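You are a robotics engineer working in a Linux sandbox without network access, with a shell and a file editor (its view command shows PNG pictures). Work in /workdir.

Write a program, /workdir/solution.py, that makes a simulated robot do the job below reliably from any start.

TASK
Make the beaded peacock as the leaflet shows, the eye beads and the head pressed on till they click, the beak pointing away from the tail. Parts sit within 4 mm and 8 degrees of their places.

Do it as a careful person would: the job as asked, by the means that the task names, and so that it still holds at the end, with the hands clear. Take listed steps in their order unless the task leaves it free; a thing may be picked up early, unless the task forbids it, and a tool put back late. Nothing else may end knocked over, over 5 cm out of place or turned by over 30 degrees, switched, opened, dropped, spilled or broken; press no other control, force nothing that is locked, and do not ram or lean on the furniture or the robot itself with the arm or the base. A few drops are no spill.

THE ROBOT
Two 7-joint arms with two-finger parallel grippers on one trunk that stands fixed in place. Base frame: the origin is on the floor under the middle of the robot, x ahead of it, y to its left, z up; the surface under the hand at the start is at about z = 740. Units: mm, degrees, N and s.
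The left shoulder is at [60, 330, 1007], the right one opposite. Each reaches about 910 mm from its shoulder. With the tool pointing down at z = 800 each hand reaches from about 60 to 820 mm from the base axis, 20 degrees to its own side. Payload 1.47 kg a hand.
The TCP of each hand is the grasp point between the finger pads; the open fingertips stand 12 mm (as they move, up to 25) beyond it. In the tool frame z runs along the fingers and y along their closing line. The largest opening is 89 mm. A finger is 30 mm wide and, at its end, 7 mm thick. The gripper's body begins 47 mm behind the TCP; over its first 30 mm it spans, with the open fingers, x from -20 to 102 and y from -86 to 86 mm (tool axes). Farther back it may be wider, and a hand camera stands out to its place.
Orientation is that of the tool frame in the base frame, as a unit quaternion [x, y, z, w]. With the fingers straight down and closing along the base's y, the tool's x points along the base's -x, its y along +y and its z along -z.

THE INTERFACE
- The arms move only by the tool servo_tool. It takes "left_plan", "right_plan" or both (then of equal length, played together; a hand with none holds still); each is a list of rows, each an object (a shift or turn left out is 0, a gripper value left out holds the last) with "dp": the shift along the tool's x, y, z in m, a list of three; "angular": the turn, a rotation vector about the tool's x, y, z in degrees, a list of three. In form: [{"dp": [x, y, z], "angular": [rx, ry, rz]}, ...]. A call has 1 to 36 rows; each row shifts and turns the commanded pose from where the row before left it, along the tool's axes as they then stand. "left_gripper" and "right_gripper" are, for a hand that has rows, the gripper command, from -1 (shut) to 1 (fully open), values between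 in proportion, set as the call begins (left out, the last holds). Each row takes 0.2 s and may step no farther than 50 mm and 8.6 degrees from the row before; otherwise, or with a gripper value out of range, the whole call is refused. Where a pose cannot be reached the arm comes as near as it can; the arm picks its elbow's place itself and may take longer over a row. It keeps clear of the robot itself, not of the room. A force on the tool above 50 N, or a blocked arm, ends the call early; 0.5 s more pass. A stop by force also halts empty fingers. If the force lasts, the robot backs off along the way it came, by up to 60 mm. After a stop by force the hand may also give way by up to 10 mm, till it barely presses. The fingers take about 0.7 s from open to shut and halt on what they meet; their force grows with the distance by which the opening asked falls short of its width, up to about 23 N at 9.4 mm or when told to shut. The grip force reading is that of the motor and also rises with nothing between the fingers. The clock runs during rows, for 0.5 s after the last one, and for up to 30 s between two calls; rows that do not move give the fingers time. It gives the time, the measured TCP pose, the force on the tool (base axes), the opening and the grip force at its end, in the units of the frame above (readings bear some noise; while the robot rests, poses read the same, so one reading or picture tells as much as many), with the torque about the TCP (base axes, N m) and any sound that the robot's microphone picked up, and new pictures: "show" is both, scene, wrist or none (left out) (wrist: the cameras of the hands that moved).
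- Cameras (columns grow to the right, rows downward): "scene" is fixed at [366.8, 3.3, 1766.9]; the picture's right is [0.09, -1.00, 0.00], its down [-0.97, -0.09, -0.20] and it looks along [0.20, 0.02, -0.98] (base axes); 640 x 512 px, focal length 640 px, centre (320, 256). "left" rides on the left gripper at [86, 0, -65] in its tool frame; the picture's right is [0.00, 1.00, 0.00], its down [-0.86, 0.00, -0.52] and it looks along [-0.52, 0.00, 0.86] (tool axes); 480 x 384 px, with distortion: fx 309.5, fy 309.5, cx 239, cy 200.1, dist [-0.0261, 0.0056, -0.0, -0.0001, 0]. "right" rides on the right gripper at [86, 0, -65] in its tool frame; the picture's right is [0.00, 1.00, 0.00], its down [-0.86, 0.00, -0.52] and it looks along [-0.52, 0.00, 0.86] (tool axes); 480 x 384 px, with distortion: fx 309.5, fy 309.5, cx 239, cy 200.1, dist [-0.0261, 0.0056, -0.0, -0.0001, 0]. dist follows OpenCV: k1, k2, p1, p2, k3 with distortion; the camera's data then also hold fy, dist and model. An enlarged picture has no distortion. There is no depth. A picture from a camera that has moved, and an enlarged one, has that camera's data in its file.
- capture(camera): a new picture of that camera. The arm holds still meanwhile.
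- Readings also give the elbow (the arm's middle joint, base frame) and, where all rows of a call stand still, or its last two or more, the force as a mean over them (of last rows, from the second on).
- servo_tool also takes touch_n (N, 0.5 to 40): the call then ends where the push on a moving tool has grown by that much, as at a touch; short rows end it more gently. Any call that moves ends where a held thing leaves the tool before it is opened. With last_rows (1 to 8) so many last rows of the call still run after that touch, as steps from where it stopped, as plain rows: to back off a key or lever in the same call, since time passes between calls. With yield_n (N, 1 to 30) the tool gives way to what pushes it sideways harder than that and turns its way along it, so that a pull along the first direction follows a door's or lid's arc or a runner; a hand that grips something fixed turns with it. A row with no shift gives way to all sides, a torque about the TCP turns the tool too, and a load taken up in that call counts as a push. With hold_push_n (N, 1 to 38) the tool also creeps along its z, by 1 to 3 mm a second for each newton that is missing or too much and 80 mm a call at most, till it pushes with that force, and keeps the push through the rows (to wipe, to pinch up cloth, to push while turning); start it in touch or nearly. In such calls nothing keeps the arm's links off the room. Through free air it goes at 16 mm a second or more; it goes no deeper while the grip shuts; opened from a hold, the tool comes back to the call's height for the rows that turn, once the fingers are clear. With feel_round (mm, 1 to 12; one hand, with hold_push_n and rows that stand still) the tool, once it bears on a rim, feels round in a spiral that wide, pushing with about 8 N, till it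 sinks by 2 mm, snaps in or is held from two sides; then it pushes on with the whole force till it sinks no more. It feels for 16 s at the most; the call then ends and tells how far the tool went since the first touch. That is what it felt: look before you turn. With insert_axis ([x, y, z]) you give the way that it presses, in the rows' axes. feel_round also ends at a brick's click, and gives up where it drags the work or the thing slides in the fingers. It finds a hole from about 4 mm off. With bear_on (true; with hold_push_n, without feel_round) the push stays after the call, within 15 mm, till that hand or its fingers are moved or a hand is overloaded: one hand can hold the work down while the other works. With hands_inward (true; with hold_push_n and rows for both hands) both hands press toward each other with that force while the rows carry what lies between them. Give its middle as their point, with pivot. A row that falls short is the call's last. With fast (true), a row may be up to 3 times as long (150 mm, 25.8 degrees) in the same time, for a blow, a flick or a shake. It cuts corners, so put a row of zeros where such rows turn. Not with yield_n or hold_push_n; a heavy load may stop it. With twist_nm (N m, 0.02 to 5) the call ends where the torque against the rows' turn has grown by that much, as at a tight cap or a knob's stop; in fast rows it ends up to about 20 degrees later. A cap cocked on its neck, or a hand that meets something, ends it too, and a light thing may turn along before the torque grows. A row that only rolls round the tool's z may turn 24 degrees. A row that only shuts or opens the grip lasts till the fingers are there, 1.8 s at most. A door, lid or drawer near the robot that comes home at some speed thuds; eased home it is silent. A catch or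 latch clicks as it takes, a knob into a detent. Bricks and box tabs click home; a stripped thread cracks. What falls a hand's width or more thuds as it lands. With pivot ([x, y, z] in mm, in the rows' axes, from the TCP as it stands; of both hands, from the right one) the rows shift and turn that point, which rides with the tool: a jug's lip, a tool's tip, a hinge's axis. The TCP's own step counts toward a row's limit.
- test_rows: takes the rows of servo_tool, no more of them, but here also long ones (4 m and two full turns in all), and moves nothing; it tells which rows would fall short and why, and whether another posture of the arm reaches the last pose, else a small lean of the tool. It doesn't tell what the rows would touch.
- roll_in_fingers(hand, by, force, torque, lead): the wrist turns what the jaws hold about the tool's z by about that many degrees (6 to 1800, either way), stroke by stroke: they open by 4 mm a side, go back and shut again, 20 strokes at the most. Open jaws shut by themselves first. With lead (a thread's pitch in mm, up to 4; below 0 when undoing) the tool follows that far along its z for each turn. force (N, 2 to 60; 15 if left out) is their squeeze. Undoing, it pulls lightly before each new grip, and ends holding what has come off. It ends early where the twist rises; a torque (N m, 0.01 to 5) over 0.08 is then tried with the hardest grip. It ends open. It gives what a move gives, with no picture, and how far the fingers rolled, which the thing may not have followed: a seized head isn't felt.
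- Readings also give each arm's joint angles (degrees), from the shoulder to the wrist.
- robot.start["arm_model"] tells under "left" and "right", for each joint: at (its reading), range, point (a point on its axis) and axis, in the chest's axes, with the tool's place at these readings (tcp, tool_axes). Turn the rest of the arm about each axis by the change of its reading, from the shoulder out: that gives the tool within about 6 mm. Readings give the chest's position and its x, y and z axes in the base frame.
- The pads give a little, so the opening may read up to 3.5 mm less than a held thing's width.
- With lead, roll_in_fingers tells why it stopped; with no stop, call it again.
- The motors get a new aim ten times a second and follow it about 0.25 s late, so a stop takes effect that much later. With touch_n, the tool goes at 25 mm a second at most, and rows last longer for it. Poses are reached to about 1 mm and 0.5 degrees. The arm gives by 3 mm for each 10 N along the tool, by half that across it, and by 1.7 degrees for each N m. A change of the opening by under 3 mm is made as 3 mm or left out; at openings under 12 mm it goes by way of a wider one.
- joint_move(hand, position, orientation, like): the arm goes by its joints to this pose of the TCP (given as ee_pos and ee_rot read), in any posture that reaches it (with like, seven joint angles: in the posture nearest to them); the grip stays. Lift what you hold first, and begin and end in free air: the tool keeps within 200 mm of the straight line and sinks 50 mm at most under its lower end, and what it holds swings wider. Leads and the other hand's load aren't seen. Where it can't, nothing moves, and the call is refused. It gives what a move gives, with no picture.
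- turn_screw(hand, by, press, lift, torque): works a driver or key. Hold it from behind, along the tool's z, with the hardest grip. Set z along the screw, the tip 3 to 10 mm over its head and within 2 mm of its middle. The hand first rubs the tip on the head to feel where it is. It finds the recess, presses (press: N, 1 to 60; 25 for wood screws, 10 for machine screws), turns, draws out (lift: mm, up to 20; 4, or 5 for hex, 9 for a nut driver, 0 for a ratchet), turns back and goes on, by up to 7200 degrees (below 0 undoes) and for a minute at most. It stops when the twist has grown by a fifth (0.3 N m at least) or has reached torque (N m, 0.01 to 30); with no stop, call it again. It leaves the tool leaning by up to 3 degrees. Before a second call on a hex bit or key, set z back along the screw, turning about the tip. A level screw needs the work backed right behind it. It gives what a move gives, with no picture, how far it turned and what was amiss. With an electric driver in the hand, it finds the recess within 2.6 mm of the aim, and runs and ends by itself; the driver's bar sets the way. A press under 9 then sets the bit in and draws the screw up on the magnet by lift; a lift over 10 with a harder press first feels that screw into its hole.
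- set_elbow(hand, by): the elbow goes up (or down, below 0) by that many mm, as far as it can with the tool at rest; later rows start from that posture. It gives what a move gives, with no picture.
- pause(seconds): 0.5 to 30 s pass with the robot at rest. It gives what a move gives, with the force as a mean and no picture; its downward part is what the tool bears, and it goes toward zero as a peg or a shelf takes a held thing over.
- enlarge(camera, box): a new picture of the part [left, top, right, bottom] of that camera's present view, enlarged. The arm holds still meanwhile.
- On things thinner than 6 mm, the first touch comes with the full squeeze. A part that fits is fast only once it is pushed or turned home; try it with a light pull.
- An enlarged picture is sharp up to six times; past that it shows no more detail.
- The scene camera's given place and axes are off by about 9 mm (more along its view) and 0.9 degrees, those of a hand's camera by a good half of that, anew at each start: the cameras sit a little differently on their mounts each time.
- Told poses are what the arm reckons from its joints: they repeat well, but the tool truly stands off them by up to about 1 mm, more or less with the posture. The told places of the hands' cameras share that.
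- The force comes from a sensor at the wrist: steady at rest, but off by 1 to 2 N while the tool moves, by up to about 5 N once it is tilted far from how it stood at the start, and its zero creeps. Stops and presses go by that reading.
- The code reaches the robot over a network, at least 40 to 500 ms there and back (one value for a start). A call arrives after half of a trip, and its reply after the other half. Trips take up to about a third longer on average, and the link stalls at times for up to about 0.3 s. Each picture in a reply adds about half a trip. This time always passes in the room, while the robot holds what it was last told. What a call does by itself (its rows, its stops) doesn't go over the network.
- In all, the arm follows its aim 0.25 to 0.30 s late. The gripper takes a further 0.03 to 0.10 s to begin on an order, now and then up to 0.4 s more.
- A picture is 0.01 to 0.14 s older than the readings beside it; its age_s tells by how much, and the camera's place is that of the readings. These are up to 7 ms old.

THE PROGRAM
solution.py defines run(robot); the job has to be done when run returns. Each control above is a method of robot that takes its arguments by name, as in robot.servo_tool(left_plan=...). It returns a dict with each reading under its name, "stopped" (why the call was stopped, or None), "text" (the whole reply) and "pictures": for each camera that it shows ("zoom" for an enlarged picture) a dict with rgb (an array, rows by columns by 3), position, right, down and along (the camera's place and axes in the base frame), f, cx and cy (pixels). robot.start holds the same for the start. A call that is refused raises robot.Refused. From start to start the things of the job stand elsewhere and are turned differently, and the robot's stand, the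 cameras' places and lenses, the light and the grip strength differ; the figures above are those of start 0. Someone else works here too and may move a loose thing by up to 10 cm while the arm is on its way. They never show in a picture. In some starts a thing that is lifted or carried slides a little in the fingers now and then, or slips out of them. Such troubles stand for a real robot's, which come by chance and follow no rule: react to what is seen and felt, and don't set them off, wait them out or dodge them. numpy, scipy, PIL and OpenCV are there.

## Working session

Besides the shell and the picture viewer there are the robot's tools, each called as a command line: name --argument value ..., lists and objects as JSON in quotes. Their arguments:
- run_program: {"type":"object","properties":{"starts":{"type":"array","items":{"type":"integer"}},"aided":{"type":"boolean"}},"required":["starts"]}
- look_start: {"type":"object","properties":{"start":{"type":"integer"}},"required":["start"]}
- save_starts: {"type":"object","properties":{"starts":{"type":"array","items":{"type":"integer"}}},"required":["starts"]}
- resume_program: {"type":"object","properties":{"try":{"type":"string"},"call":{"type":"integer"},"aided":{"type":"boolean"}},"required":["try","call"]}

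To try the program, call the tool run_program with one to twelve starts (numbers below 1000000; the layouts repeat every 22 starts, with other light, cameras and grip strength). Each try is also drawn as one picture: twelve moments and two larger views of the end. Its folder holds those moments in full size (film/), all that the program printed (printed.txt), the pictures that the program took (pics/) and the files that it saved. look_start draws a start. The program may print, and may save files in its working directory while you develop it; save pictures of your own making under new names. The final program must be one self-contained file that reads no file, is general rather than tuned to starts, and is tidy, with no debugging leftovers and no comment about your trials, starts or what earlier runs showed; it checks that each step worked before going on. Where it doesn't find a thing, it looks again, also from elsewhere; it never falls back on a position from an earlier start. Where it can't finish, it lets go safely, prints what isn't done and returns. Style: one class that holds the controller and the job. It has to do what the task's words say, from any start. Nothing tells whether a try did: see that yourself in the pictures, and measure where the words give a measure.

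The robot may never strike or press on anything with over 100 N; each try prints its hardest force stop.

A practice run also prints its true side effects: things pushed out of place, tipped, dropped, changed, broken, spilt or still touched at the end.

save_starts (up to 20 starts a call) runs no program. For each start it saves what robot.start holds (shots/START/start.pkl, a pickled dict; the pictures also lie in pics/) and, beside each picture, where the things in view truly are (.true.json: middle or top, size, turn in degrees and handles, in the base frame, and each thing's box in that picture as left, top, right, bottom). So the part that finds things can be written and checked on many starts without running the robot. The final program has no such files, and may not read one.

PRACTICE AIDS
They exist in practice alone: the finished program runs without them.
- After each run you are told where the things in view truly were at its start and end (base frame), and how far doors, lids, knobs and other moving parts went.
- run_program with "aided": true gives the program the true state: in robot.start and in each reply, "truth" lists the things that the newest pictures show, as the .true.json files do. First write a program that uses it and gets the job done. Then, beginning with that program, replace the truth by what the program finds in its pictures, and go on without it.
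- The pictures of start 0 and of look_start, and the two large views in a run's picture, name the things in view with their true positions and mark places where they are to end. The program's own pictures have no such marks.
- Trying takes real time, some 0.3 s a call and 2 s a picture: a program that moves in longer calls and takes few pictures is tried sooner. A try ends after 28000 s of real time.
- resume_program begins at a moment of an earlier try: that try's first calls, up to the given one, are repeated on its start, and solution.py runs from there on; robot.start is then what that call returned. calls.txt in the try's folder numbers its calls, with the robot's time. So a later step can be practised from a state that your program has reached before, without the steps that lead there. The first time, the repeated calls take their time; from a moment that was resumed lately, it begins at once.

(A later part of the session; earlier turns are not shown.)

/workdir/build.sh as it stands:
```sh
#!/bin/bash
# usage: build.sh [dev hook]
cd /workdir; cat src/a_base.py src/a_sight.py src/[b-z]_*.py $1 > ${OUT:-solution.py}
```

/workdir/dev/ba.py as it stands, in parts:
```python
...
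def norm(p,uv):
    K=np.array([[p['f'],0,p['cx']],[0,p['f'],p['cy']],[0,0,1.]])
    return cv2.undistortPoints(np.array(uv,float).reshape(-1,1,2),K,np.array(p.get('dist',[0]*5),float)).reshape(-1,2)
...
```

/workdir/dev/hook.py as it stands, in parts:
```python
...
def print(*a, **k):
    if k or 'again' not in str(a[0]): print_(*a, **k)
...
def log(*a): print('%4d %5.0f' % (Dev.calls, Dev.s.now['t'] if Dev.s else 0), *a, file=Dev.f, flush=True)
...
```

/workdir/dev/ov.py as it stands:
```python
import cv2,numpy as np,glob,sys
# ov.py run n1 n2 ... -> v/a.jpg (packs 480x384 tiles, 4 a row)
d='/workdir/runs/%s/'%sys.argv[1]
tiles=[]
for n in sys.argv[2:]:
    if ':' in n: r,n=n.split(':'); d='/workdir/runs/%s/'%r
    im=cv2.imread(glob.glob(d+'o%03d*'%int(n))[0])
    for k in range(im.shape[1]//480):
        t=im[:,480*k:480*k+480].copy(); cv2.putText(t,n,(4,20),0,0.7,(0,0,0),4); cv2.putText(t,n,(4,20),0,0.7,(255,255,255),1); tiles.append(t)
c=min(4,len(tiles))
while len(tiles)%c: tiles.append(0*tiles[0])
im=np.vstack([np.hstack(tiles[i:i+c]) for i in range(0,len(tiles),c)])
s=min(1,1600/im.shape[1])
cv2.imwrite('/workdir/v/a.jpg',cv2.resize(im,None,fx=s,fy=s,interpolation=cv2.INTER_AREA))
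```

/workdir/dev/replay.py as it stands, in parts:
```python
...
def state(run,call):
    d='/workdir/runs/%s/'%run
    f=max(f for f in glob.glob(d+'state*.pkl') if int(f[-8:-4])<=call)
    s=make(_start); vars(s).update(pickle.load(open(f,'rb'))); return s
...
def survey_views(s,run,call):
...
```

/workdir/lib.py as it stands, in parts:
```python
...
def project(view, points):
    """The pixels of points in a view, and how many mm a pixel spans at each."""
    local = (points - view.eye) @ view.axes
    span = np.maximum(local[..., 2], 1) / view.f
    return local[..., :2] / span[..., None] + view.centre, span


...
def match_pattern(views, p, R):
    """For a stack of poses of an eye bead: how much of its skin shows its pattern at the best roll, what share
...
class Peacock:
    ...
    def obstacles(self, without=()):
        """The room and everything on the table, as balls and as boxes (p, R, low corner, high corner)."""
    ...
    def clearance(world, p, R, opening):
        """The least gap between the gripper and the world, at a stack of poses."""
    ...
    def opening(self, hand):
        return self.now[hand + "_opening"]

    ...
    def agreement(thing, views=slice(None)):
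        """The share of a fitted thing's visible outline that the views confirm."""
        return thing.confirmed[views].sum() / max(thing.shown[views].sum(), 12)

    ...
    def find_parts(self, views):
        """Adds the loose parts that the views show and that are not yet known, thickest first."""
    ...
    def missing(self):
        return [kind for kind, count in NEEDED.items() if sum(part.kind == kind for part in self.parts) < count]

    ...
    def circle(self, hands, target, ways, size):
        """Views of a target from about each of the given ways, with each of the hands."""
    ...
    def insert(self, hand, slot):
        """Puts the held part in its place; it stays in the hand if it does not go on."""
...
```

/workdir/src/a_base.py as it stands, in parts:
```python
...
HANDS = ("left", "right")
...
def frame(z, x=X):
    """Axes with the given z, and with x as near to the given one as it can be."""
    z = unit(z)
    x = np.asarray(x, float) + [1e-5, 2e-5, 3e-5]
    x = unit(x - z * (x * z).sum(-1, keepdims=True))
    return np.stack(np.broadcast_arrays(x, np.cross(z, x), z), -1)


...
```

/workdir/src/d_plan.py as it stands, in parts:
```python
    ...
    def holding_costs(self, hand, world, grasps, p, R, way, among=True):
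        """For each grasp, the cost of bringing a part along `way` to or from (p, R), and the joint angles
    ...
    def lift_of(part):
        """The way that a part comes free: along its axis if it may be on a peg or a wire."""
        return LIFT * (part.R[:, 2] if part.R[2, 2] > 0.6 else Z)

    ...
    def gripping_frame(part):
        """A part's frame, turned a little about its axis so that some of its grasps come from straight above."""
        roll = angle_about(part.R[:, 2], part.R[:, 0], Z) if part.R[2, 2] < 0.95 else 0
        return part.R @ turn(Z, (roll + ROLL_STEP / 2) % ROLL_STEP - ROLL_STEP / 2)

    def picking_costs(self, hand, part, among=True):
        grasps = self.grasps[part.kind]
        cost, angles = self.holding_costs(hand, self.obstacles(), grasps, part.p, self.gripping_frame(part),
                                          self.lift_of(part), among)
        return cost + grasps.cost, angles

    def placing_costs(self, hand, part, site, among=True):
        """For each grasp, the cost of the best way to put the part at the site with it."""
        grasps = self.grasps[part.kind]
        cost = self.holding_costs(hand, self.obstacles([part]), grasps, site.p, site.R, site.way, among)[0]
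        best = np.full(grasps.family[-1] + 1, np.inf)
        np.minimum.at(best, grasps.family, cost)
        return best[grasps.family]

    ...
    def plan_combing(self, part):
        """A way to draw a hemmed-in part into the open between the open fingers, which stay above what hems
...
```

View /workdir/v/a.jpg

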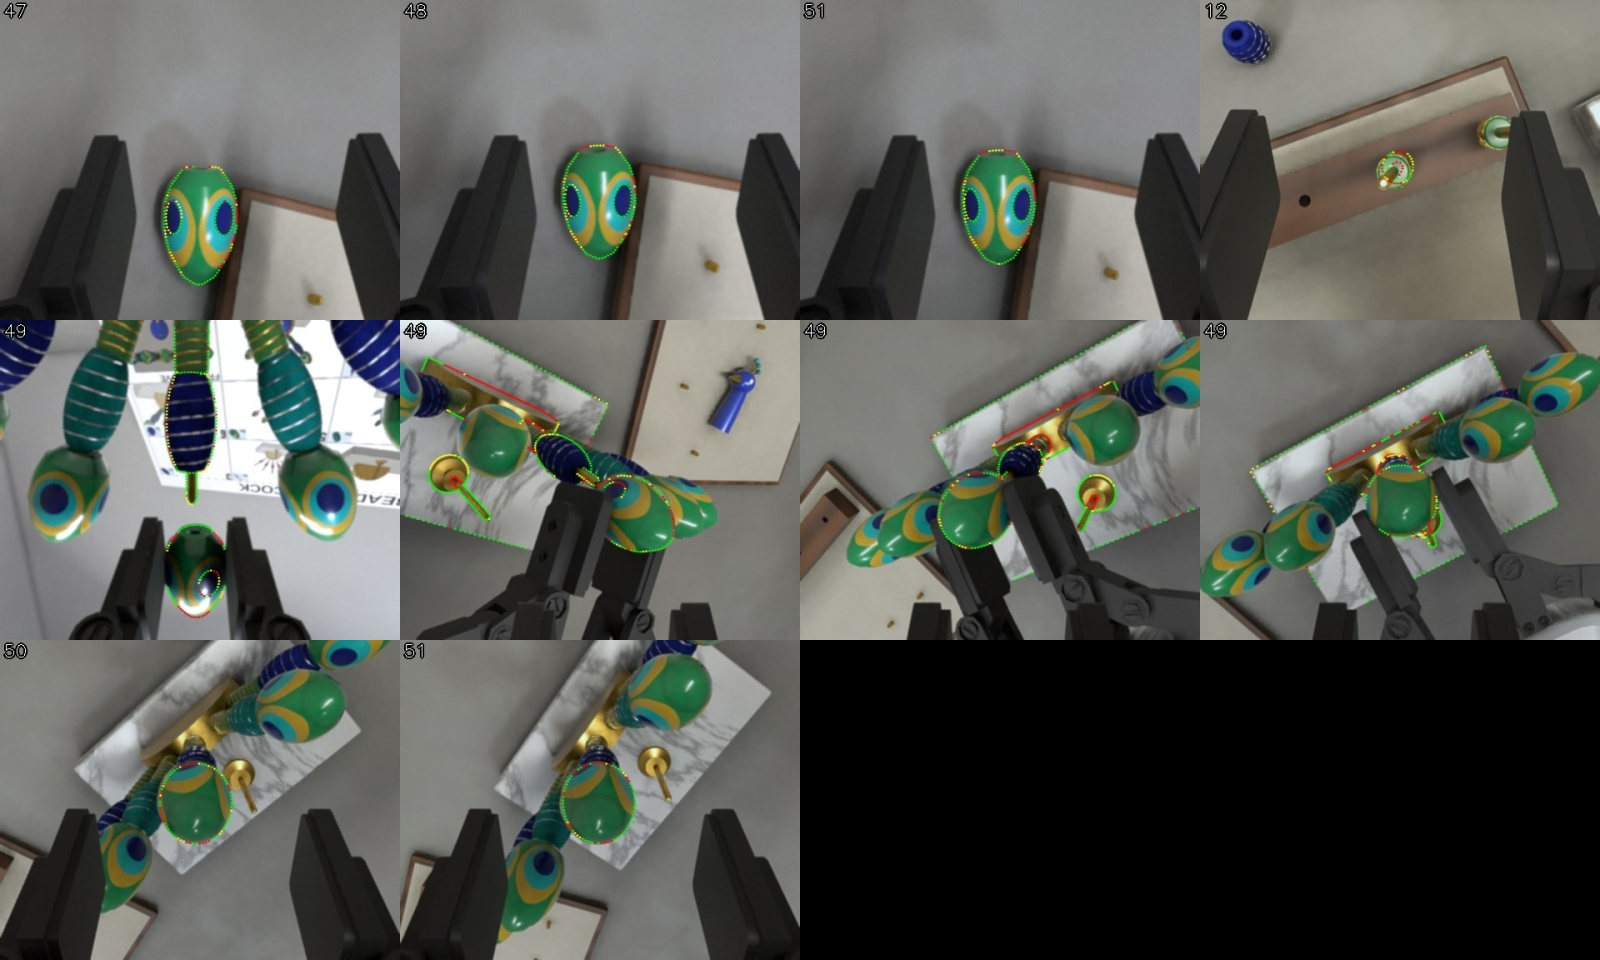

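```bash
cd /workdir && awk '$1>=876 && $1<=945' runs/021_start15/log.txt | cut -c1-260; echo; awk '$1>=770 && $1<=830' runs/021_start17/log.txt | cut -c1-200; echo; grep surveyed runs/021_start14/log.txt | tail -4 | cut -c1-260; awk '$1>=270 && $1<=300' runs/021_start15/log.txt | cut -c1-900; grep -h '^ *[0-9]* *[0-9]* check' runs/02[01]*/log.txt | awk '{for(i=1;i<=NF;i++) if($i=="agree") print $4, $(i+1)}' | sort -k2 -n | head -30 | tr '\n' ';'
```

```text
 876  1418 confirm [-0.2, -0.3, 0.4] tilt 0.4  [66, 93] [87, 107] o058
 876  1418 SETBACK body None forced loss
 876  1418 survey
 903  1458 feathers 0.67/211 0.48/79 0.71/167 0.44/133 0.48/248
 903  1458 surveyed ([649.6, 134.4, 741.2], -77.3, 'agree 0.72') missing [] [('head', 564, -116, 759), ('body', 626, 131, 786)]
 903  1458 == plan body None left cost 1.9 [626.2, 131.4, 786.2] up 1.00 slant 60 h 0 w 37.8 gc 0.7 None cpu 1
 910  1473 check body moved [0.2, -1.9, 1.3] agree 0.43 of 117 o059
 913  1478 took opening 37.5 of 37.8 grip 27.7
 926  1498 sight grip [8.9, -0.5, -4.9] [-0.2, 2.3, -0.9] mouth [-0.5, 1.0, -0.1] plinth [-0.5, 1.1, -0.1] doubt 1.13 [([82, 43, 15, 41], [106, 73, 53, 58]), ([52, 206, 178, 139], [68, 255, 210, 219])] o060
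 929  1504 thread True opening 37.5 [0.3 -0.7 57.6] F[0.1 0.2 0.8] | [0.7 0.5 0.1] F[-2.0 -0.4 1.0]
 929  1504 push_home True opening 37.5 
 933  1507 confirm [-0.3, 0.3, -1.0] tilt 0.3  [112, 82] [113, 107] o061
 933  1507 == plan head None left cost 4.8 [564.2, -115.6, 758.7] up 0.01 slant 90 h -8 w 17.1 gc 0.4 None cpu 2
 941  1522 check head moved [0.0, 0.2, -0.2] agree 0.85 of 163 o062
 944  1528 took opening 16.5 of 17.1 grip 27.6

 770  1322 confirm [-0.3, 0.3, 0.4] tilt 0.5  [38, 96] [46, 107] o053
 770  1322 SETBACK body None forced loss
 770  1322 survey
 798  1368 feathers 0.71/259 0.77/236 0.57/284 0.62/207 0.65/249
 798  1368 surveyed ([636.9, -10.4, 740.7], 177.9, 'agree 0.75') missing [] [('head', 678, -279, 759), ('body', 637, 13, 786)]
 798  1368 == plan body None left cost 1.6 [637.5, 13.1, 786.4] up 1.00 slant 30 h 0 w 37.8 gc 0.4 None cpu 1
 805  1385 check body moved [-0.6, 0.1, 11.6] agree 0.90 of 107 o054
 808  1391 took opening 37.5 of 37.8 grip 28.2
 820  1410 sight grip [0.3, 0.4, 0.6] [-0.4, 1.8, 0.5] mouth [-0.4, 0.0, 0.3] plinth [-0.5, -0.0, 0.3] doubt 0.83 [([55, 40, 38, 75], [88, 79, 65, 91]), ([245, 114, 67, 121], [349, 194, 106, 156])] o0
 825  1419 thread True opening 37.5 [-0.2 0.2 57.7] F[-0.2 -0.2 -0.2] | [-0.5 -0.0 7.5] F[-0.2 -2.4 -1.0] | [-0.4 -0.2 2.1] F[0.7 -2.6 1.1] | [-0.3 -0.1 0.7] F[0.9 -2.5 1.1]
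 825  1419 push_home True opening 37.5 
 829  1422 confirm [-0.5, -0.1, 0.9] tilt 0.6  [103, 76] [110, 112] o056
 829  1422 == plan head None right cost 14.8 [677.7, -279.0, 759.5] up -0.00 slant 90 h -8 w 17.1 gc 0.4 ('rest', [440.0, 0.0, 750.4], 'up 0.0') cpu 9

 829  1392 surveyed ([631.1, 21.9, 740.3], -107.8, 'agree 0.89') missing [] [('body', 641, -384, 762), ('head', 672, -201, 759)]
 953  1608 surveyed ([631.3, 22.1, 740.3], -107.8, 'agree 0.89') missing [] [('body', 640, -384, 761), ('head', 672, -201, 758)]
1045  1743 surveyed ([631.1, 21.8, 740.5], -107.7, 'agree 0.70') missing [] [('head', 672, -200, 759), ('body', 608, 29, 788)]
1078  1800 surveyed ([631.1, 21.9, 740.5], -107.7, 'agree 0.70') missing [] [('head', 672, -200, 759), ('body', 608, 29, 787)]
 276   494 sight grip [-1.6, -0.3, 7.7] [-0.3, -1.4, -0.2] mouth [-0.5, 0.4, -0.0] plinth [-0.5, 0.3, -0.0] doubt 0.33 [([7, 68, 36, 62], [29, 133, 101, 126]), ([261, 155, 189, 205], [290, 286, 252, 240])] o016
 282   501 thread True opening 3.9 [0.0 -0.2 25.2] F[-0.3 -0.0 -0.1] | [-0.5 0.4 13.4] F[0.0 0.5 0.5] | [-0.8 0.6 13.4] F[0.0 0.6 0.1] | [-0.9 0.6 13.4] F[1.0 -0.0 3.1] | [-0.7 0.7 13.4] F[0.2 -0.4 4.2]
 289   507 push_home False opening 3.9 [-0.9 0.5 13.4] F[0.3 0.4 6.5] | [-1.0 0.9 13.3] F[0.7 0.1 8.8] | [-1.1 1.2 13.3] F[1.5 -0.1 11.0] | [-1.1 1.3 13.2] F[1.6 0.4 13.2] | [0.1 -0.2 13.1] F[0.1 0.9 6.3] | [0.0 0.1 13.1] F[0.2 0.7 3.1] | [0.0 0.1 13.1] F[-0.1 0.8 0.6]
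 290   509 SETBACK quill 2 the quill did not go on
 299   525 sight grip [-1.5, 0.5, 3.7] [-1.4, -0.5, -0.4] mouth [0.1, -0.5, 0.0] plinth [0.0, -0.5, 0.0] doubt 0.41 [([19, 87], [49, 139]), ([262, 155], [293, 289])] o017
quill 0.06;eye 0.08;eye 0.11;quill 0.12;eye 0.13;eye 0.13;quill 0.13;eye 0.15;quill 0.17;eye 0.18;eye 0.21;quill 0.21;eye 0.22;eye 0.22;body 0.23;eye 0.24;eye 0.26;quill 0.27;quill 0.38;quill 0.39;quill 0.40;quill 0.42;body 0.43;body 0.44;quill 0.45;quill 0.48;quill 0.48;quill 0.50;quill 0.50;head 0.51;
```

```bash
cd /workdir && cat dev/lay.py dev/replay.py | head -90; OUT=lib.py ./build.sh
```

```text
import sys;sys.path.insert(0,'/workdir/dev')
from data import *
L=pickle.load(open('/workdir/dev/layouts.pkl','rb'))
def layout(k):
    d=L[k] if k in L else L[str(k)];s=make(d['start']);rec=lambda x:Record(**x)
    s.parts=[rec(p) for p in d['parts']];s.boards=[rec(b) for b in d['boards']];s.plinth=rec(d['plinth']);s.leaflet=rec(d['leaflet'])
    s.corner=np.mean([b.p for b in s.boards],0)*[1,1,0]+CORNER+TABLE*Z;s.headroom=0
    return s
def done_until(s,kind):
    for k,slot in STEPS:
        if k==kind: return
        site=s.site(k,slot);part=[x for x in s.parts if x.kind==k and x.state=='loose'][0]
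        part.p,part.R,part.state,part.slot=site.p,site.R,'set',slot
if __name__=='__main__':
    for k in L:
        s=layout(k);h=[p for p in s.parts if p.kind=='head'][0]
        print(k,'plinth',s.plinth.p[:2],yaw(s.plinth.R),'head',h.p,'axis',h.R[:,2].round(2).tolist(),'beak',h.R[:,0].round(2).tolist())
"""Rebuilds views from a run's saved pictures (runs with dev/hook.py)."""
import sys,re,json;sys.path[:0]=['/workdir','/workdir/dev']
from data import *
_start=pickle.load(open('/workdir/shots/0/start.pkl','rb'))
def state(run,call):
    d='/workdir/runs/%s/'%run
    f=max(f for f in glob.glob(d+'state*.pkl') if int(f[-8:-4])<=call)
    s=make(_start); vars(s).update(pickle.load(open(f,'rb'))); return s
def enlarges(run):
    d='/workdir/runs/%s/'%run
    refused=[int(l[:4]) for l in open(d+'log.txt') if 'REFUSED' in l]
    calls=[int(l.split()[0]) for l in open(d+'calls.txt') if 'enlarge' in l]
    for r in refused: calls=[c+(c>=r) for c in calls]
    return dict(zip(calls,sorted((f[:-4] for f in glob.glob(d+'pics/*zoom.png')),key=lambda f:int(f.split('/')[-1][:-5]))))
def pic_of(run,call): return enlarges(run)[call]
def view(s,run,call,hand,opening=50,other=None):
    f=pic_of(run,call); j=json.load(open(f+'.json'))
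    A=np.array([j['right'],j['down'],j['along']]).T; R=A@CAMERA_AXES.T; R=frame(R[:,2],R[:,0]); p=np.array(j['position'])-R@CAMERA_PLACE
    j['rgb']=cv2.imread(f+'.png')[...,::-1]
    h=s.arms[OTHER[hand]].home
    return s.develop(hand,j,{hand:(p,R,opening),OTHER[hand]:other or (h.p,h.R,50)})
def checks(run,kind):
    "(call, hand, planned position, agreement)"
    out=[]
    for l in open('/workdir/runs/%s/log.txt'%run):
        m=re.search(r'== plan (\w+) \w+ (left|right) cost [\d.]+ (\[.*?\])',l)
        if m: plan=m; fresh=True
        m=re.search(r'check (\w+) moved .* agree ([\d.]+)',l)
        if m and m[1]==kind and fresh: out.append((int(l[:4]),plan[2],np.array(eval(plan[3])),float(m[2])))
        if m or 'comb' in l: fresh=False
    return out
def survey_views(s,run,call):
    "views of the last survey before call"
    L=[l for l in open('/workdir/runs/%s/log.txt'%run) if re.match(r'\s*\d+\s+\d+ survey',l) and int(l[:4])<=call]
    a,b=int(L[-2][:4]),int(L[-1][:4]); out=[]
    for c,f in enlarges(run).items():
        j=json.load(open(f+'.json'))
        if a<c<=b and j['f']<330 and j['along'][2]<-0.9: out.append(view(s,run,c,'left' if j['position'][1]>30 else 'right'))
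    return out
```

```bash
cd /workdir && awk '$1>=258 && $1<=312' runs/021_start15/log.txt | cut -c1-330 | grep -v surveyed; python dev/ov.py 021_start15 15 16 17 18
```

```text
 258   460 search_seat quill 3 set 0.71
 258   460 == plan quill 2 left cost 1.1 [682.9, 461.0, 799.0] up 1.00 slant 15 h 26 w 4.0 gc 0.0 None cpu 3
 261   467 check quill moved [-2.9, 0.4, 0.1] agree 0.77 of 83 o015
 264   474 took opening 3.9 of 4.0 grip 25.2
 276   494 sight grip [-1.6, -0.3, 7.7] [-0.3, -1.4, -0.2] mouth [-0.5, 0.4, -0.0] plinth [-0.5, 0.3, -0.0] doubt 0.33 [([7, 68, 36, 62], [29, 133, 101, 126]), ([261, 155, 189, 205], [290, 286, 252, 240])] o016
 282   501 thread True opening 3.9 [0.0 -0.2 25.2] F[-0.3 -0.0 -0.1] | [-0.5 0.4 13.4] F[0.0 0.5 0.5] | [-0.8 0.6 13.4] F[0.0 0.6 0.1] | [-0.9 0.6 13.4] F[1.0 -0.0 3.1] | [-0.7 0.7 13.4] F[0.2 -0.4 4.2]
 289   507 push_home False opening 3.9 [-0.9 0.5 13.4] F[0.3 0.4 6.5] | [-1.0 0.9 13.3] F[0.7 0.1 8.8] | [-1.1 1.2 13.3] F[1.5 -0.1 11.0] | [-1.1 1.3 13.2] F[1.6 0.4 13.2] | [0.1 -0.2 13.1] F[0.1 0.9 6.3] | [0.0 0.1 13.1] F[0.2 0.7 3.1] | [0.0 0.1 13.1] F[-0.1 0.8 0.6]
 290   509 SETBACK quill 2 the quill did not go on
 299   525 sight grip [-1.5, 0.5, 3.7] [-1.4, -0.5, -0.4] mouth [0.1, -0.5, 0.0] plinth [0.0, -0.5, 0.0] doubt 0.41 [([19, 87], [49, 139]), ([262, 155], [293, 289])] o017
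 305   532 thread True opening 3.9 [0.6 -0.3 24.8] F[0.7 -0.1 -0.4] | [0.2 0.0 9.1] F[1.0 0.3 0.6] | [-0.2 0.1 9.0] F[0.9 0.3 0.6] | [-0.1 0.2 9.0] F[0.9 0.1 2.3] | [-0.1 0.2 9.0] F[1.3 -0.3 5.0]
 312   538 push_home True opening 3.9 [-0.5 -0.2 9.1] F[1.4 0.1 7.2] | [-0.7 0.8 9.2] F[1.5 -0.4 9.2] | [-0.7 0.9 9.1] F[1.8 0.2 11.3] | [-0.8 1.0 9.1] F[1.9 -0.1 13.4] | [1.4 -0.2 9.1] F[-0.1 0.7 6.1] | [1.3 -0.6 9.1] F[0.2 0.8 3.1] | [0.4 -0.2 9.3] F[0.8 0.0 1.5]
```

View /workdir/v/a.jpg

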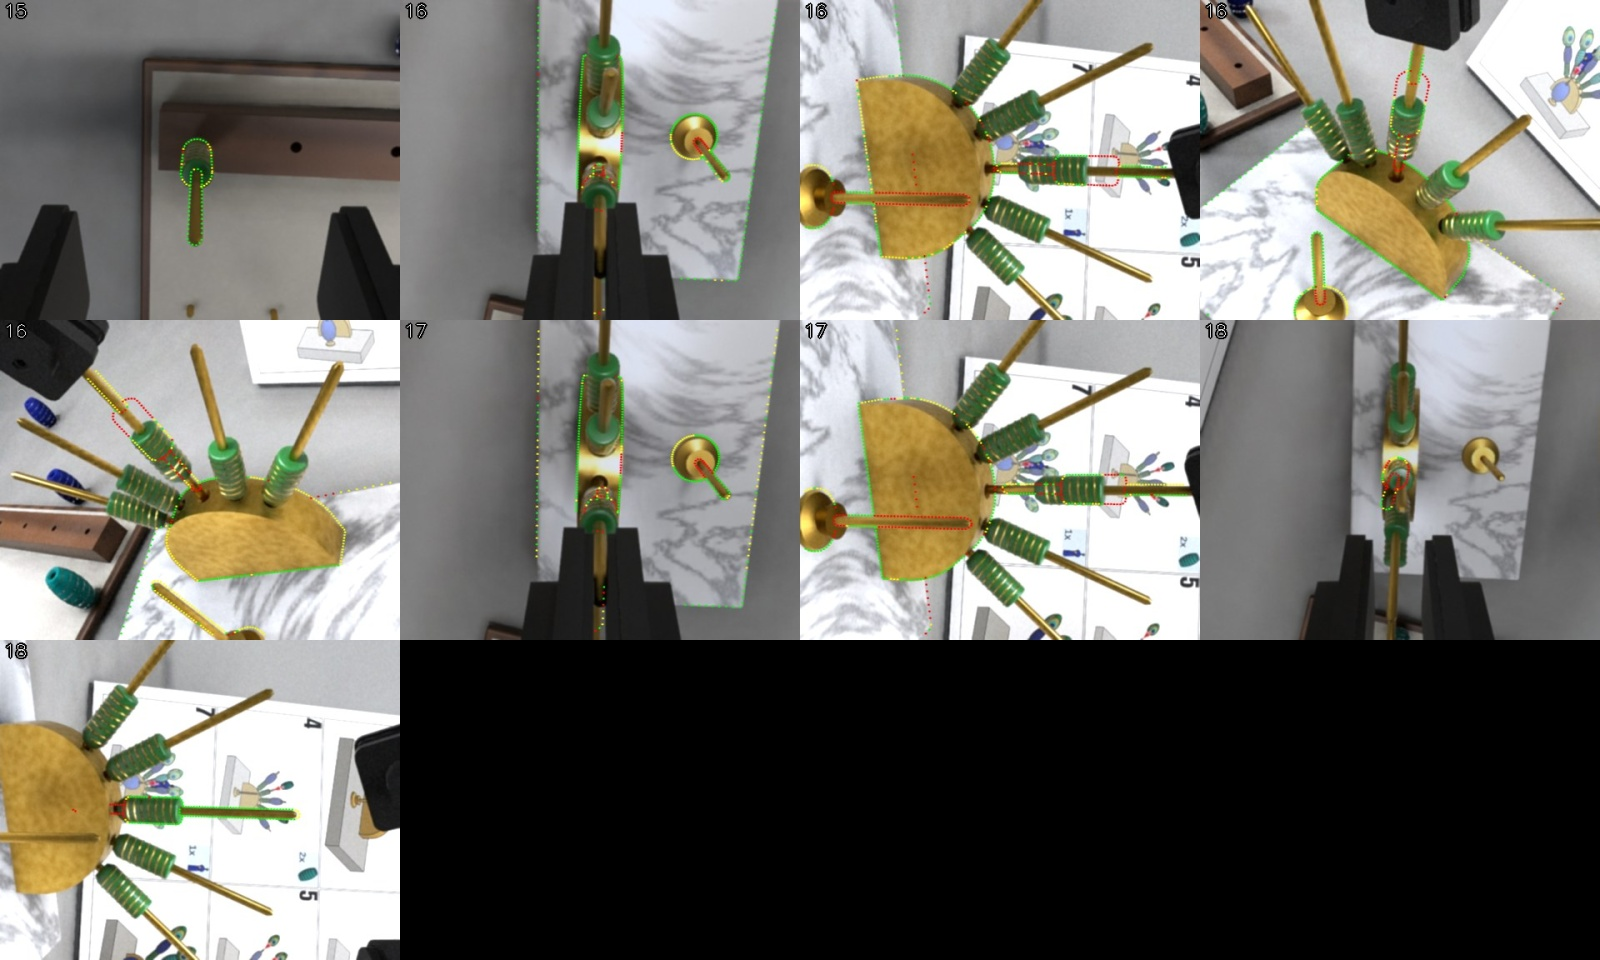

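```bash
cd /workdir && cat > /tmp/g.py <<'E'
import re,glob,numpy as np,collections
ag=collections.defaultdict(list)
for f in sorted(glob.glob('runs/0[12]*/log.txt')):
    if int(f[5:8])<19: continue
    kind=None
    for l in open(f):
        m=re.search(r'== plan (\w+) (\w+) .*up ([-\d.]+) slant (\d+)',l)
        if m: kind=m
        m=re.search(r'sight grip (\[.*?\]) (\[.*?\]) .*doubt [\d.]+ (\[.*\]) o(\d+)',l)
        if m:
            g,t,c=map(eval,m.groups()[:3]); a=sum(c[0][0])/max(1,sum(c[0][1])); ag[kind[1]].append(a)
            if np.linalg.norm(g)>3.5 or np.linalg.norm(t)>12 or a<0.45: print(f[5:16],kind.groups(),g,t,'%.2f'%a,m[4])
for k,v in ag.items(): print(k,len(v),np.percentile(v,[0,5,25,50,75]).round(2))
E
python /tmp/g.py
```

```text
019_start20 ('eye', '4', '-0.09', '90') [7.6, 0.4, -1.0] [0.1, -5.1, -0.1] 0.62 037
019_start20 ('head', 'None', '0.05', '90') [1.0, -1.0, 0.8] [-8.9, -3.9, -6.7] 0.35 058
019_start7/ ('head', 'None', '0.01', '75') [-0.1, 0.3, -1.2] [40.8, 0.8, 10.8] 0.64 052
019_start7/ ('head', 'None', '0.03', '90') [1.0, 0.3, 0.7] [31.9, -0.9, -1.1] 0.62 055
019_start7/ ('head', 'None', '1.00', '30') [-0.0, 0.5, -0.5] [0.2, 0.2, 0.7] 0.44 061
020_start1/ ('quill', '2', '1.00', '15') [-2.4, -2.2, 2.3] [3.8, 0.4, 1.2] 0.68 014
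020_start1/ ('eye', '3', '0.98', '0') [0.0, 0.0, 0.0] [0.0, 0.0, 0.0] 0.17 044
020_start1/ ('eye', '3', '0.98', '0') [0.0, 0.0, 0.0] [0.0, 0.0, 0.0] 0.24 045
020_start1/ ('eye', '3', '0.98', '0') [0.0, 0.0, 0.0] [0.0, 0.0, 0.0] 0.25 046
020_start1/ ('eye', '3', '1.00', '15') [0.0, 0.0, 0.0] [0.0, 0.0, 0.0] 0.21 049
020_start1/ ('eye', '3', '1.00', '15') [0.0, 0.0, 0.0] [0.0, 0.0, 0.0] 0.21 050
020_start1/ ('eye', '3', '1.00', '15') [0.0, 0.0, 0.0] [0.0, 0.0, 0.0] 0.23 051
020_start21 ('eye', '2', '0.08', '90') [1.2, -0.9, -1.5] [0.1, -2.5, -0.3] 0.44 047
020_start4/ ('eye', '2', '-0.30', '90') [-3.0, 0.5, 1.9] [-0.1, -3.0, -1.8] 0.48 057
021_start14 ('quill', '3', '1.00', '45') [-0.1, -0.4, -1.4] [0.7, -0.6, 0.5] 0.38 012
021_start14 ('body', 'None', '1.00', '60') [5.3, 0.0, -4.5] [-0.6, 1.2, -0.5] 0.57 058
021_start15 ('quill', '2', '1.00', '15') [-1.6, -0.3, 7.7] [-0.3, -1.4, -0.2] 0.44 016
021_start15 ('quill', '2', '1.00', '15') [-1.5, 0.5, 3.7] [-1.4, -0.5, -0.4] 0.56 017
021_start15 ('body', 'None', '1.00', '60') [8.9, -0.5, -4.9] [-0.2, 2.3, -0.9] 0.62 060
021_start18 ('teal', '3', '-0.02', '60') [3.0, 0.0, -2.1] [0.5, 0.0, 0.8] 0.83 034
quill 91 [0.38 0.5  0.59 0.66 0.73]
navy 54 [0.47 0.6  0.72 0.77 0.83]
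teal 36 [0.52 0.61 0.74 0.81 0.85]
eye 109 [0.17 0.33 0.62 0.67 0.73]
body 19 [0.52 0.54 0.59 0.62 0.72]
head 22 [0.35 0.44 0.59 0.63 0.67]
```

```bash
cd /workdir && cat > /tmp/a.py <<'E'
import sys;sys.path.insert(0,'/workdir/dev')
from replay import *
s=state('021_start18',680)
loose=[p for p in s.parts if p.kind=='eye' and p.state=='loose']
g=s.grasps['eye']; print('widths',np.unique(g.width.round(1)))
site=s.site('eye',3)
for part in loose:
  print(part.p,part.R[:,2].round(2))
  for hand in HANDS:
    c,_=s.picking_costs(hand,part); pl=s.placing_costs(hand,part,site)+g.cost
    print(hand,'pick',np.isfinite(c).sum(),c.min().round(1),'place',np.isfinite(pl).sum(),pl.min().round(1),'both',np.isfinite(c+pl).sum(),(c+pl).min().round(1))
plan=s.plan(loose,3); part=plan.part;i=plan.grasp;hand=plan.hand
planned=s.gripping_frame(part); found, way = frame(part.R[:, 2], planned[:, 0]), s.lift_of(part)
for dp,do in ((0,0),(0.5,0),(0,1),(0.5,1)):
    one = Record(p=g.p[[i]] + dp * found[2], R=g.R[[i]], opening=g.opening[[i]] - do)
    print(dp,do,s.holding_costs(hand, s.obstacles(), one, part.p, found, way)[0], s.clearance(s.obstacles(),part.p+one.p@found.T,found@one.R,one.opening[0]))
for part in loose:
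  c=s.plan_combing(part); print(c and (c.cost,c.hand,c.draw))
E
python /tmp/a.py
```

```text
widths [27.2]
[ 735.2 -194.3  754.2] [ 0.6 -0.8 -0. ]
left pick 0 inf place 2376 0.5 both 0 inf
right pick 0 inf place 3216 0.4 both 0 inf
[ 729.3 -335.7  753.8] [-0.2  0.9 -0.3]
left pick 0 inf place 2376 0.5 both 0 inf
right pick 3 7.2 place 3216 0.4 both 3 10.8
0 0 [4.2] [1.9]
0.5 0 [4.] [2.4]
0 1 [inf] [2.]
0.5 1 [inf] [1.9]
(np.float64(-5.52071081095379), 'right', array([23.8, 41.2,  0. ]))
(np.float64(-5.116926183343123), 'right', array([23.8, 41.2, -0. ]))
```

```bash
cd /workdir && cat > /tmp/g.py <<'E'
import re,glob
for f in sorted(glob.glob('runs/0[12]*/log.txt')):
    if int(f[5:8])<19: continue
    plan=None
    for l in open(f):
        m=re.search(r'== plan (\w+) (\w+) (\w+) cost ([\d.]+) .*up ([-\d.]+) slant (\d+) h ([-\d]+) w [\d.]+ gc ([\d.]+) (.{5})',l)
        if m: plan=m
        if plan and ('took' in l or 'SETBACK' in l):
            if (float(plan[8])>=1.4 or 'did not close' in l) and 'another grasp' not in l: print(f[5:16],*plan.groups(),'->',l[11:60].strip())
            plan=None
E
python /tmp/g.py; awk '$1>=730 && $1<=812' runs/021_start15/log.txt | cut -c1-200; grep -h -e 'TRAVEL F' -e REFUSED runs/021_start1[478]/log.txt | cut -c1-330
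```

```text
019_start11 eye 2 left 6.7 0.01 90 -3 2.5 None  -> took opening 26.4 of 27.2 grip 24.0
019_start11 head None right 17.6 0.05 90 -8 2.5 ('res -> took opening 16.3 of 17.1 grip 24.0
019_start13 eye 2 left 5.9 -0.10 45 -3 3.0 None  -> took opening 26.7 of 27.2 grip 23.0
019_start20 eye 1 right 5.9 -0.02 60 -3 3.0 None  -> took opening 26.4 of 27.2 grip 27.9
019_start20 head None right 8.0 0.05 90 -8 2.5 None  -> took opening 16.8 of 17.1 grip 28.0
019_start21 eye 3 right 12.2 -0.03 120 -3 3.6 ('res -> took opening 26.8 of 27.2 grip 28.2
019_start21 eye 2 right 13.5 -0.10 120 -3 3.6 ('res -> took opening 26.8 of 27.2 grip 28.2
019_start21 head None right 10.7 0.06 75 0 3.0 ('res -> took opening 15.2 of 16.6 grip 27.9
019_start7/ eye 2 right 6.9 -0.27 90 -3 2.5 None  -> took opening 26.9 of 27.2 grip 23.6
019_start7/ head None right 9.0 0.01 75 0 3.0 None  -> took opening 15.7 of 16.6 grip 24.3
020_start1/ eye 2 right 8.7 -0.02 60 -3 2.5 None  -> took opening 26.4 of 27.2 grip 27.7
020_start1/ head None right 11.7 0.00 60 -4 3.0 None  -> took opening 15.2 of 15.4 grip 27.5
020_start10 navy 2 left 6.0 0.04 45 0 3.0 None  -> took opening 18.3 of 18.5 grip 27.4
020_start10 teal 3 left 6.9 0.05 45 0 3.0 None  -> took opening 18.8 of 18.5 grip 28.3
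020_start10 eye 2 right 9.5 0.00 90 -3 2.5 None  -> took opening 26.7 of 27.2 grip 27.6
020_start12 navy 4 left 16.7 1.00 30 0 3.0 ('res -> took opening 18.9 of 18.5 grip 28.1
020_start12 head None right 10.5 0.04 60 0 3.0 ('res -> took opening 14.5 of 15.0 grip 28.0
020_start13 head None right 13.0 0.01 60 -4 3.0 ('res -> took opening 14.9 of 15.4 grip 23.1
020_start21 eye 3 right 11.6 -0.03 105 -3 3.6 None  -> took opening 26.4 of 27.2 grip 27.9
020_start21 eye 2 right 14.3 -0.11 120 -3 3.6 ('res -> took opening 27.2 of 27.2 grip 27.7
020_start4/ eye 2 right 9.0 0.01 60 -3 3.0 None  -> took opening 26.2 of 27.2 grip 27.8
020_start4/ eye 2 right 10.7 -0.30 90 -3 3.0 None  -> took opening 26.9 of 27.2 grip 27.8
020_start5/ head None left 10.7 -0.25 60 0 3.0 ('res -> took opening 13.9 of 15.0 grip 28.0
021_start14 teal 3 left 8.1 0.00 45 0 3.0 None  -> took opening 18.4 of 18.5 grip 27.5
021_start14 eye 1 right 8.4 -0.03 90 -3 2.5 None  -> took opening 26.4 of 27.2 grip 27.5
021_start14 eye 2 right 9.6 0.10 75 -3 3.0 None  -> took opening 26.4 of 27.2 grip 28.3
021_start14 head None right 14.1 0.02 90 -8 2.5 ('res -> took opening 16.8 of 17.1 grip 27.9
021_start15 eye 2 right 9.1 0.83 15 -3 3.0 None  -> SETBACK eye 2 the fingers did not close on the ey
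021_start15 eye 2 left 12.4 -0.30 90 -3 3.0 None  -> took opening 26.7 of 27.2 grip 27.8
021_start17 eye 2 right 10.0 -0.03 90 -3 3.0 None  -> took opening 26.7 of 27.2 grip 27.8
021_start18 teal 3 left 8.3 -0.02 60 0 3.0 None  -> took opening 18.5 of 18.5 grip 28.4
 737  1190 check eye moved [-1.3, 2.2, 4.9] agree 0.52 of 73 o050
 741  1199 SETBACK eye 2 the fingers did not close on the eye
 741  1199 survey
 767  1238 feathers 0.65/211 0.45/86 0.70/179 0.51/92 0.53/248
 767  1238 surveyed ([649.7, 134.5, 741.2], -77.2, 'agree 0.87') missing [] [('body', 562, -182, 770), ('eye', 736, -88, 753), ('head', 564, -116, 759)]
 767  1238 == no plan eye 2
 767  1238 comb plan eye [736.1, -88.0, 753.3] ('right', 'cost -3.2', 'draw', [23.8, 41.2, 0.0], 'off', [-12.5, 6.3, 26.0], 'lean 0', 'open 49') cpu 1
 770  1248 check eye moved [1.0, 0.1, -0.0] agree 0.86 of 119 o051
 774  1258 SETBACK eye 2 the eye had to be drawn into the open
 774  1258 survey
 799  1295 feathers 0.63/211 0.52/85 0.69/180 0.51/96 0.52/247
 799  1295 surveyed ([649.8, 134.5, 741.1], -77.2, 'agree 0.87') missing [] [('body', 562, -182, 770), ('eye', 744, -75, 754), ('head', 564, -116, 759)]
 799  1295 == plan eye 2 left cost 12.6 [743.7, -74.7, 753.6] up -0.31 slant 90 h -3 w 27.2 gc 3.0 None cpu 6
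 805  1314 check eye moved [0.3, 0.3, 0.3] agree 0.83 of 109 o052
 805  1314 SETBACK eye 2 the eye needs another grasp
 805  1314 == plan eye 2 left cost 12.4 [744.0, -74.4, 753.9] up -0.30 slant 90 h -3 w 27.2 gc 3.0 None cpu 5
 808  1323 check eye moved [0.0, -0.1, 0.6] agree 0.85 of 109 o053
 811  1329 took opening 26.7 of 27.2 grip 27.8
  92   164 TRAVEL FAILED right [544.6, 102.0, 876.0] at [655.9, -206.9, 1061.1] q [-0.3, 10.1, 1.9, 99.6, 41.0, 56.3, -4.2] want [70.5, 58.4, -13.2, 68.4, -61.0, 86.5, 89.3] None
 315   553 TRAVEL FAILED right [623.8, -51.0, 1181.3] at [663.3, -281.1, 968.0] q [-25.7, 49.1, 11.3, 72.3, 62.5, 99.4, -102.6] want [24.2, 22.5, 0.9, 57.2, 3.7, 83.2, -20.7] None
 590   989 REFUSED joint_move {'position': [494.8, -89.2, 963.0], 'like': [24.5, -9.5, 9.0, 154.8, 15.8, -15.2, -50.4]} right [12.3, 17.8, 6.5, 125.9, -4.9, 20.9, -73.5] it found no way there; nothing moved
 725  1202 TRAVEL FAILED right [430.0, -360.0, 1030.0] at [635.8, 19.7, 947.8] q [52.9, 30.3, -8.2, 102.7, -95.1, 56.9, -47.6] want [-4.6, -41.6, -1.1, 151.5, 2.6, 43.6, -7.0] stopped in row 1 (right hand): the held thing left the tool; the commanded pose is now the measured one
 847  1417 TRAVEL FAILED left [430.0, 420.0, 1030.0] at [654.7, 15.6, 947.8] q [24.8, 32.3, 1.1, 79.4, 8.5, 56.7, -37.6] want [-13.5, -38.6, -3.0, 149.4, 7.7, 43.8, -20.7] None
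 848  1418 TRAVEL FAILED left [430.0, 420.0, 1030.0] at [659.4, 70.8, 973.4] q [21.8, 25.5, 0.0, 86.5, 7.4, 54.0, -35.5] want [-13.5, -38.6, -3.0, 149.4, 7.7, 43.8, -20.7] stopped (left hand): the held thing left the tool; the commanded pose is now the measured one
 115   208 TRAVEL FAILED right [526.4, 45.3, 871.5] at [651.8, -196.8, 979.4] q [-7.0, 20.4, 3.4, 102.9, 64.6, 64.4, -70.0] want [67.2, 48.7, -8.0, 84.7, -64.6, 87.0, -150.3] None
 183   334 TRAVEL FAILED right [500.6, 55.7, 872.7] at [494.3, -162.5, 960.9] q [-8.1, 10.1, -0.4, 150.3, -67.1, -58.3, 14.5] want [73.1, 42.0, -10.4, 99.3, -74.0, 80.3, 115.3] None
 753  1290 TRAVEL FAILED left [592.2, -36.4, 1132.7] at [701.3, 214.5, 921.3] q [-16.8, 48.8, 12.2, 72.2, 56.2, 82.0, -26.6] want [45.7, 23.9, -3.7, 65.7, -23.9, 76.8, 42.2] None
   3     7 TRAVEL FAILED right [430.0, -360.0, 1030.0] at [564.9, -310.3, 1003.6] q [111.1, -39.5, -87.3, 101.7, -39.8, 82.6, -149.3] want [-4.6, -41.6, -1.1, 151.5, 2.6, 43.7, -7.0] None
   3     7 TRAVEL FAILED right [430.0, -360.0, 1030.0] at [564.9, -310.3, 1003.6] q [111.1, -39.5, -87.3, 101.7, -39.8, 82.6, -149.3] want [-4.6, -41.6, -1.1, 151.5, 2.6, 43.7, -7.0] None
   4    10 TRAVEL FAILED right [430.0, -360.0, 1030.0] at [564.8, -310.1, 1048.2] q [112.1, -37.5, -85.4, 95.3, -37.4, 88.5, -150.9] want [-4.6, -41.6, -1.1, 151.5, 2.6, 43.7, -7.0] None
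  59   117 REFUSED joint_move {'position': [500.2, 275.8, 946.9], 'like': [18.2, -20.6, -14.1, 155.8, -19.5, 10.1, 49.2]} left [9.1, 20.3, -5.2, 132.6, 10.2, -20.3, -3.1] it found no way there; nothing moved
 117   224 TRAVEL FAILED right [430.0, -360.0, 1030.0] at [516.0, 12.9, 875.9] q [59.6, 39.9, 2.5, 117.7, 73.5, -59.5, -114.4] want [-4.6, -41.6, -1.1, 151.5, 2.6, 43.7, -7.0] None
 135   256 REFUSED joint_move {'position': [472.1, 63.4, 946.4], 'like': [79.5, 32.8, -13.9, 101.8, -70.3, 83.5, 108.8]} right [36.5, -4.4, -6.6, 126.9, -33.9, 63.3, 50.9] it found no way there; nothing moved
 557   985 REFUSED joint_move {'position': [608.5, -35.3, 1134.2], 'like': [26.8, 38.2, 4.5, 39.1, 10.1, 92.2, -58.4]} left [-3.1, 31.5, 11.5, 65.6, 46.4, 80.2, -90.7] it found no way there; nothing moved
 558   992 TRAVEL FAILED left [531.5, -163.8, 1118.4] at [634.7, 7.3, 1117.4] q [15.6, 35.7, 7.5, 49.1, 23.2, 87.7, -70.4] want [55.9, 28.6, -2.9, 62.5, -24.3, 71.3, -32.5] None
```

```bash
cd /workdir && cat > /tmp/a.py <<'E'
import sys;sys.path.insert(0,'/workdir/dev')
from replay import *
run='021_start15'
for c in (600,735):
    s=state(run,c)
    print([(p.p.round(),p.R[:,2].round(2),'%.2f'%s.agreement(p)) for p in s.parts if p.kind=='eye' and p.state=='loose'])
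V=survey_views(s,run,700); print(len(V))
keep=[p for p in s.parts if not (p.kind=='eye' and p.state=='loose')]
s.parts=list(keep)
fit=s.fit
def spy(v,things,*a,**k):
    p,R=things[0].p,things[0].R; fit(v,things,*a,**k); t=things[0]
    if t.kind=='eye': print('  ',p.round(),R[:,2].round(2),'->',t.p.round(),t.R[:,2].round(2),'%.2f'%s.agreement(t),t.confirmed.round(),t.shown,np.round(match_pattern(v,t.p[None],t.R[None]),2).ravel())
s.fit=spy
s.find_parts(V)
E
python /tmp/a.py; python dev/ov.py 021_start15 50 51 52
```

```text
[(array([ 606., -114.,  762.]), array([ 0.6,  0.8, -0. ]), '0.68'), (array([737., -90., 753.]), array([ 0.2,  0.9, -0.3]), '0.70'), (array([ 650., -188.,  762.]), array([ 0.7, -0.7, -0. ]), '0.76')]
[(array([735., -96., 752.]), array([-0.3, -0.5,  0.8]), '0.48')]
8
   [737. -91. 754.] [0.3 1.  0. ] -> [737. -90. 754.] [ 0.2  1.  -0.1] 0.39 [ 0.  0.  0. 28.  0. 16. 17. 21.] [ 0  0  0 58  0 47 49 54] [0.6 0.7 0. ]
   [737. -91. 754.] [-0.3 -1.   0. ] -> [736. -95. 753.] [-0.3 -1.   0. ] 0.16 [ 0.  0.  0.  7.  0. 10.  7.  9.] [ 0  0  0 58  0 57 49 53] [0.4 0.5 0. ]
   [737. -98. 752.] [-0.4 -0.4  0.8] -> [736. -96. 752.] [-0.3 -0.4  0.8] 0.46 [ 0.  0.  0. 20.  0. 15. 10. 16.] [ 0  0  0 48  0 30 25 29] [0.7 0.8 0. ]
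   [737. -91. 754.] [-0.3 -0.4  0.8] -> [736. -93. 754.] [-0.3 -0.8  0.6] 0.31 [ 0.  0.  0. 14.  0. 12. 14. 11.] [ 0  0  0 58  0 33 29 43] [  0.6   0.7 -15. ]
```

View /workdir/v/a.jpg

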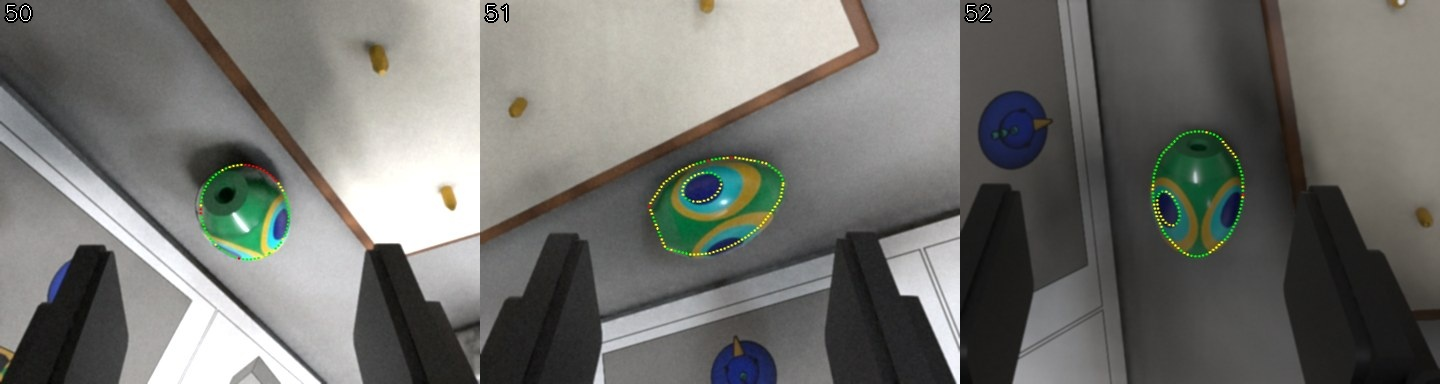

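```bash
cd /workdir && cat dev/ed.py; cat > /tmp/a.py <<'E'
import sys;sys.path.insert(0,'/workdir/dev')
from replay import *
run='021_start14'
s=state(run,722)
print([(p.kind,p.p.round()) for p in s.parts if p.state=='loose'])
V=survey_views(s,run,829); print(len(V))
s.parts=[p for p in s.parts if p.state=='set']
refine=s.refine
def spy(part,v):
    p=part.p; a=refine(part,v); print(part.kind,p.round(),part.p.round(),'%.2f'%a); return a
s.refine=spy
s.find_parts(V[:8]); print(s.missing())
E
python /tmp/a.py
```

```text
def sub(f,a,b,n=1):
    f='/workdir/'+f;s=open(f).read(); assert s.count(a)>=1,(f,a); assert n!=1 or s.count(a)==1,(f,a,s.count(a)); open(f,'w').write(s.replace(a,b))
def method(f,name,new):
    "replace method `name` (with decorators) by text new ('' deletes)"
    import re
    f='/workdir/'+f;s=open(f).read()
    m=re.search(r'^(    @\w+\n)?    def %s\(.*?(?=^    @|^    def |^    # ----|^def |^\ndef |\Z)'%name,s,re.S|re.M);assert m,name
    tail=s[m.end():]
    open(f,'w').write(s[:m.start()]+(new.strip('\n')+'\n'+('\n' if tail else '') if new else '')+tail)
[('eye', array([ 577., -233.,  754.])), ('body', array([ 642., -384.,  761.])), ('head', array([ 672., -200.,  759.]))]
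24
body [ 639. -382.  761.] [ 639. -383.  761.] 0.45
eye [669.  42. 785.] [673.  41. 788.] 0.26
['eye', 'head']
```

```bash
cd /workdir && cat >> /tmp/a.py <<'E'
ims=[]
for v in V[:8]:
    im=np.clip(v.image*130,0,255).astype(np.uint8)[...,::-1].copy(); im[v.seeds==0]//=2
    for p in ([672,-200,759],[642,-384,761]): cv2.circle(im,project(v,np.array(p,float))[0].astype(int),25,(0,0,255),1)
    ims.append(cv2.resize(im,(400,320))); print(v.hand,v.eye.round())
cv2.imwrite('v/a.jpg',np.vstack([np.hstack(ims[:4]),np.hstack(ims[4:])]))
E
python /tmp/a.py | tail -8
```

```text
left [ 521.  489. 1143.]
left [ 643.  359. 1143.]
left [ 522.  229. 1143.]
left [ 642.  100. 1142.]
right [ 519. -427. 1129.]
right [ 640. -301. 1129.]
right [ 523. -171. 1130.]
right [ 641.  -40. 1130.]
```

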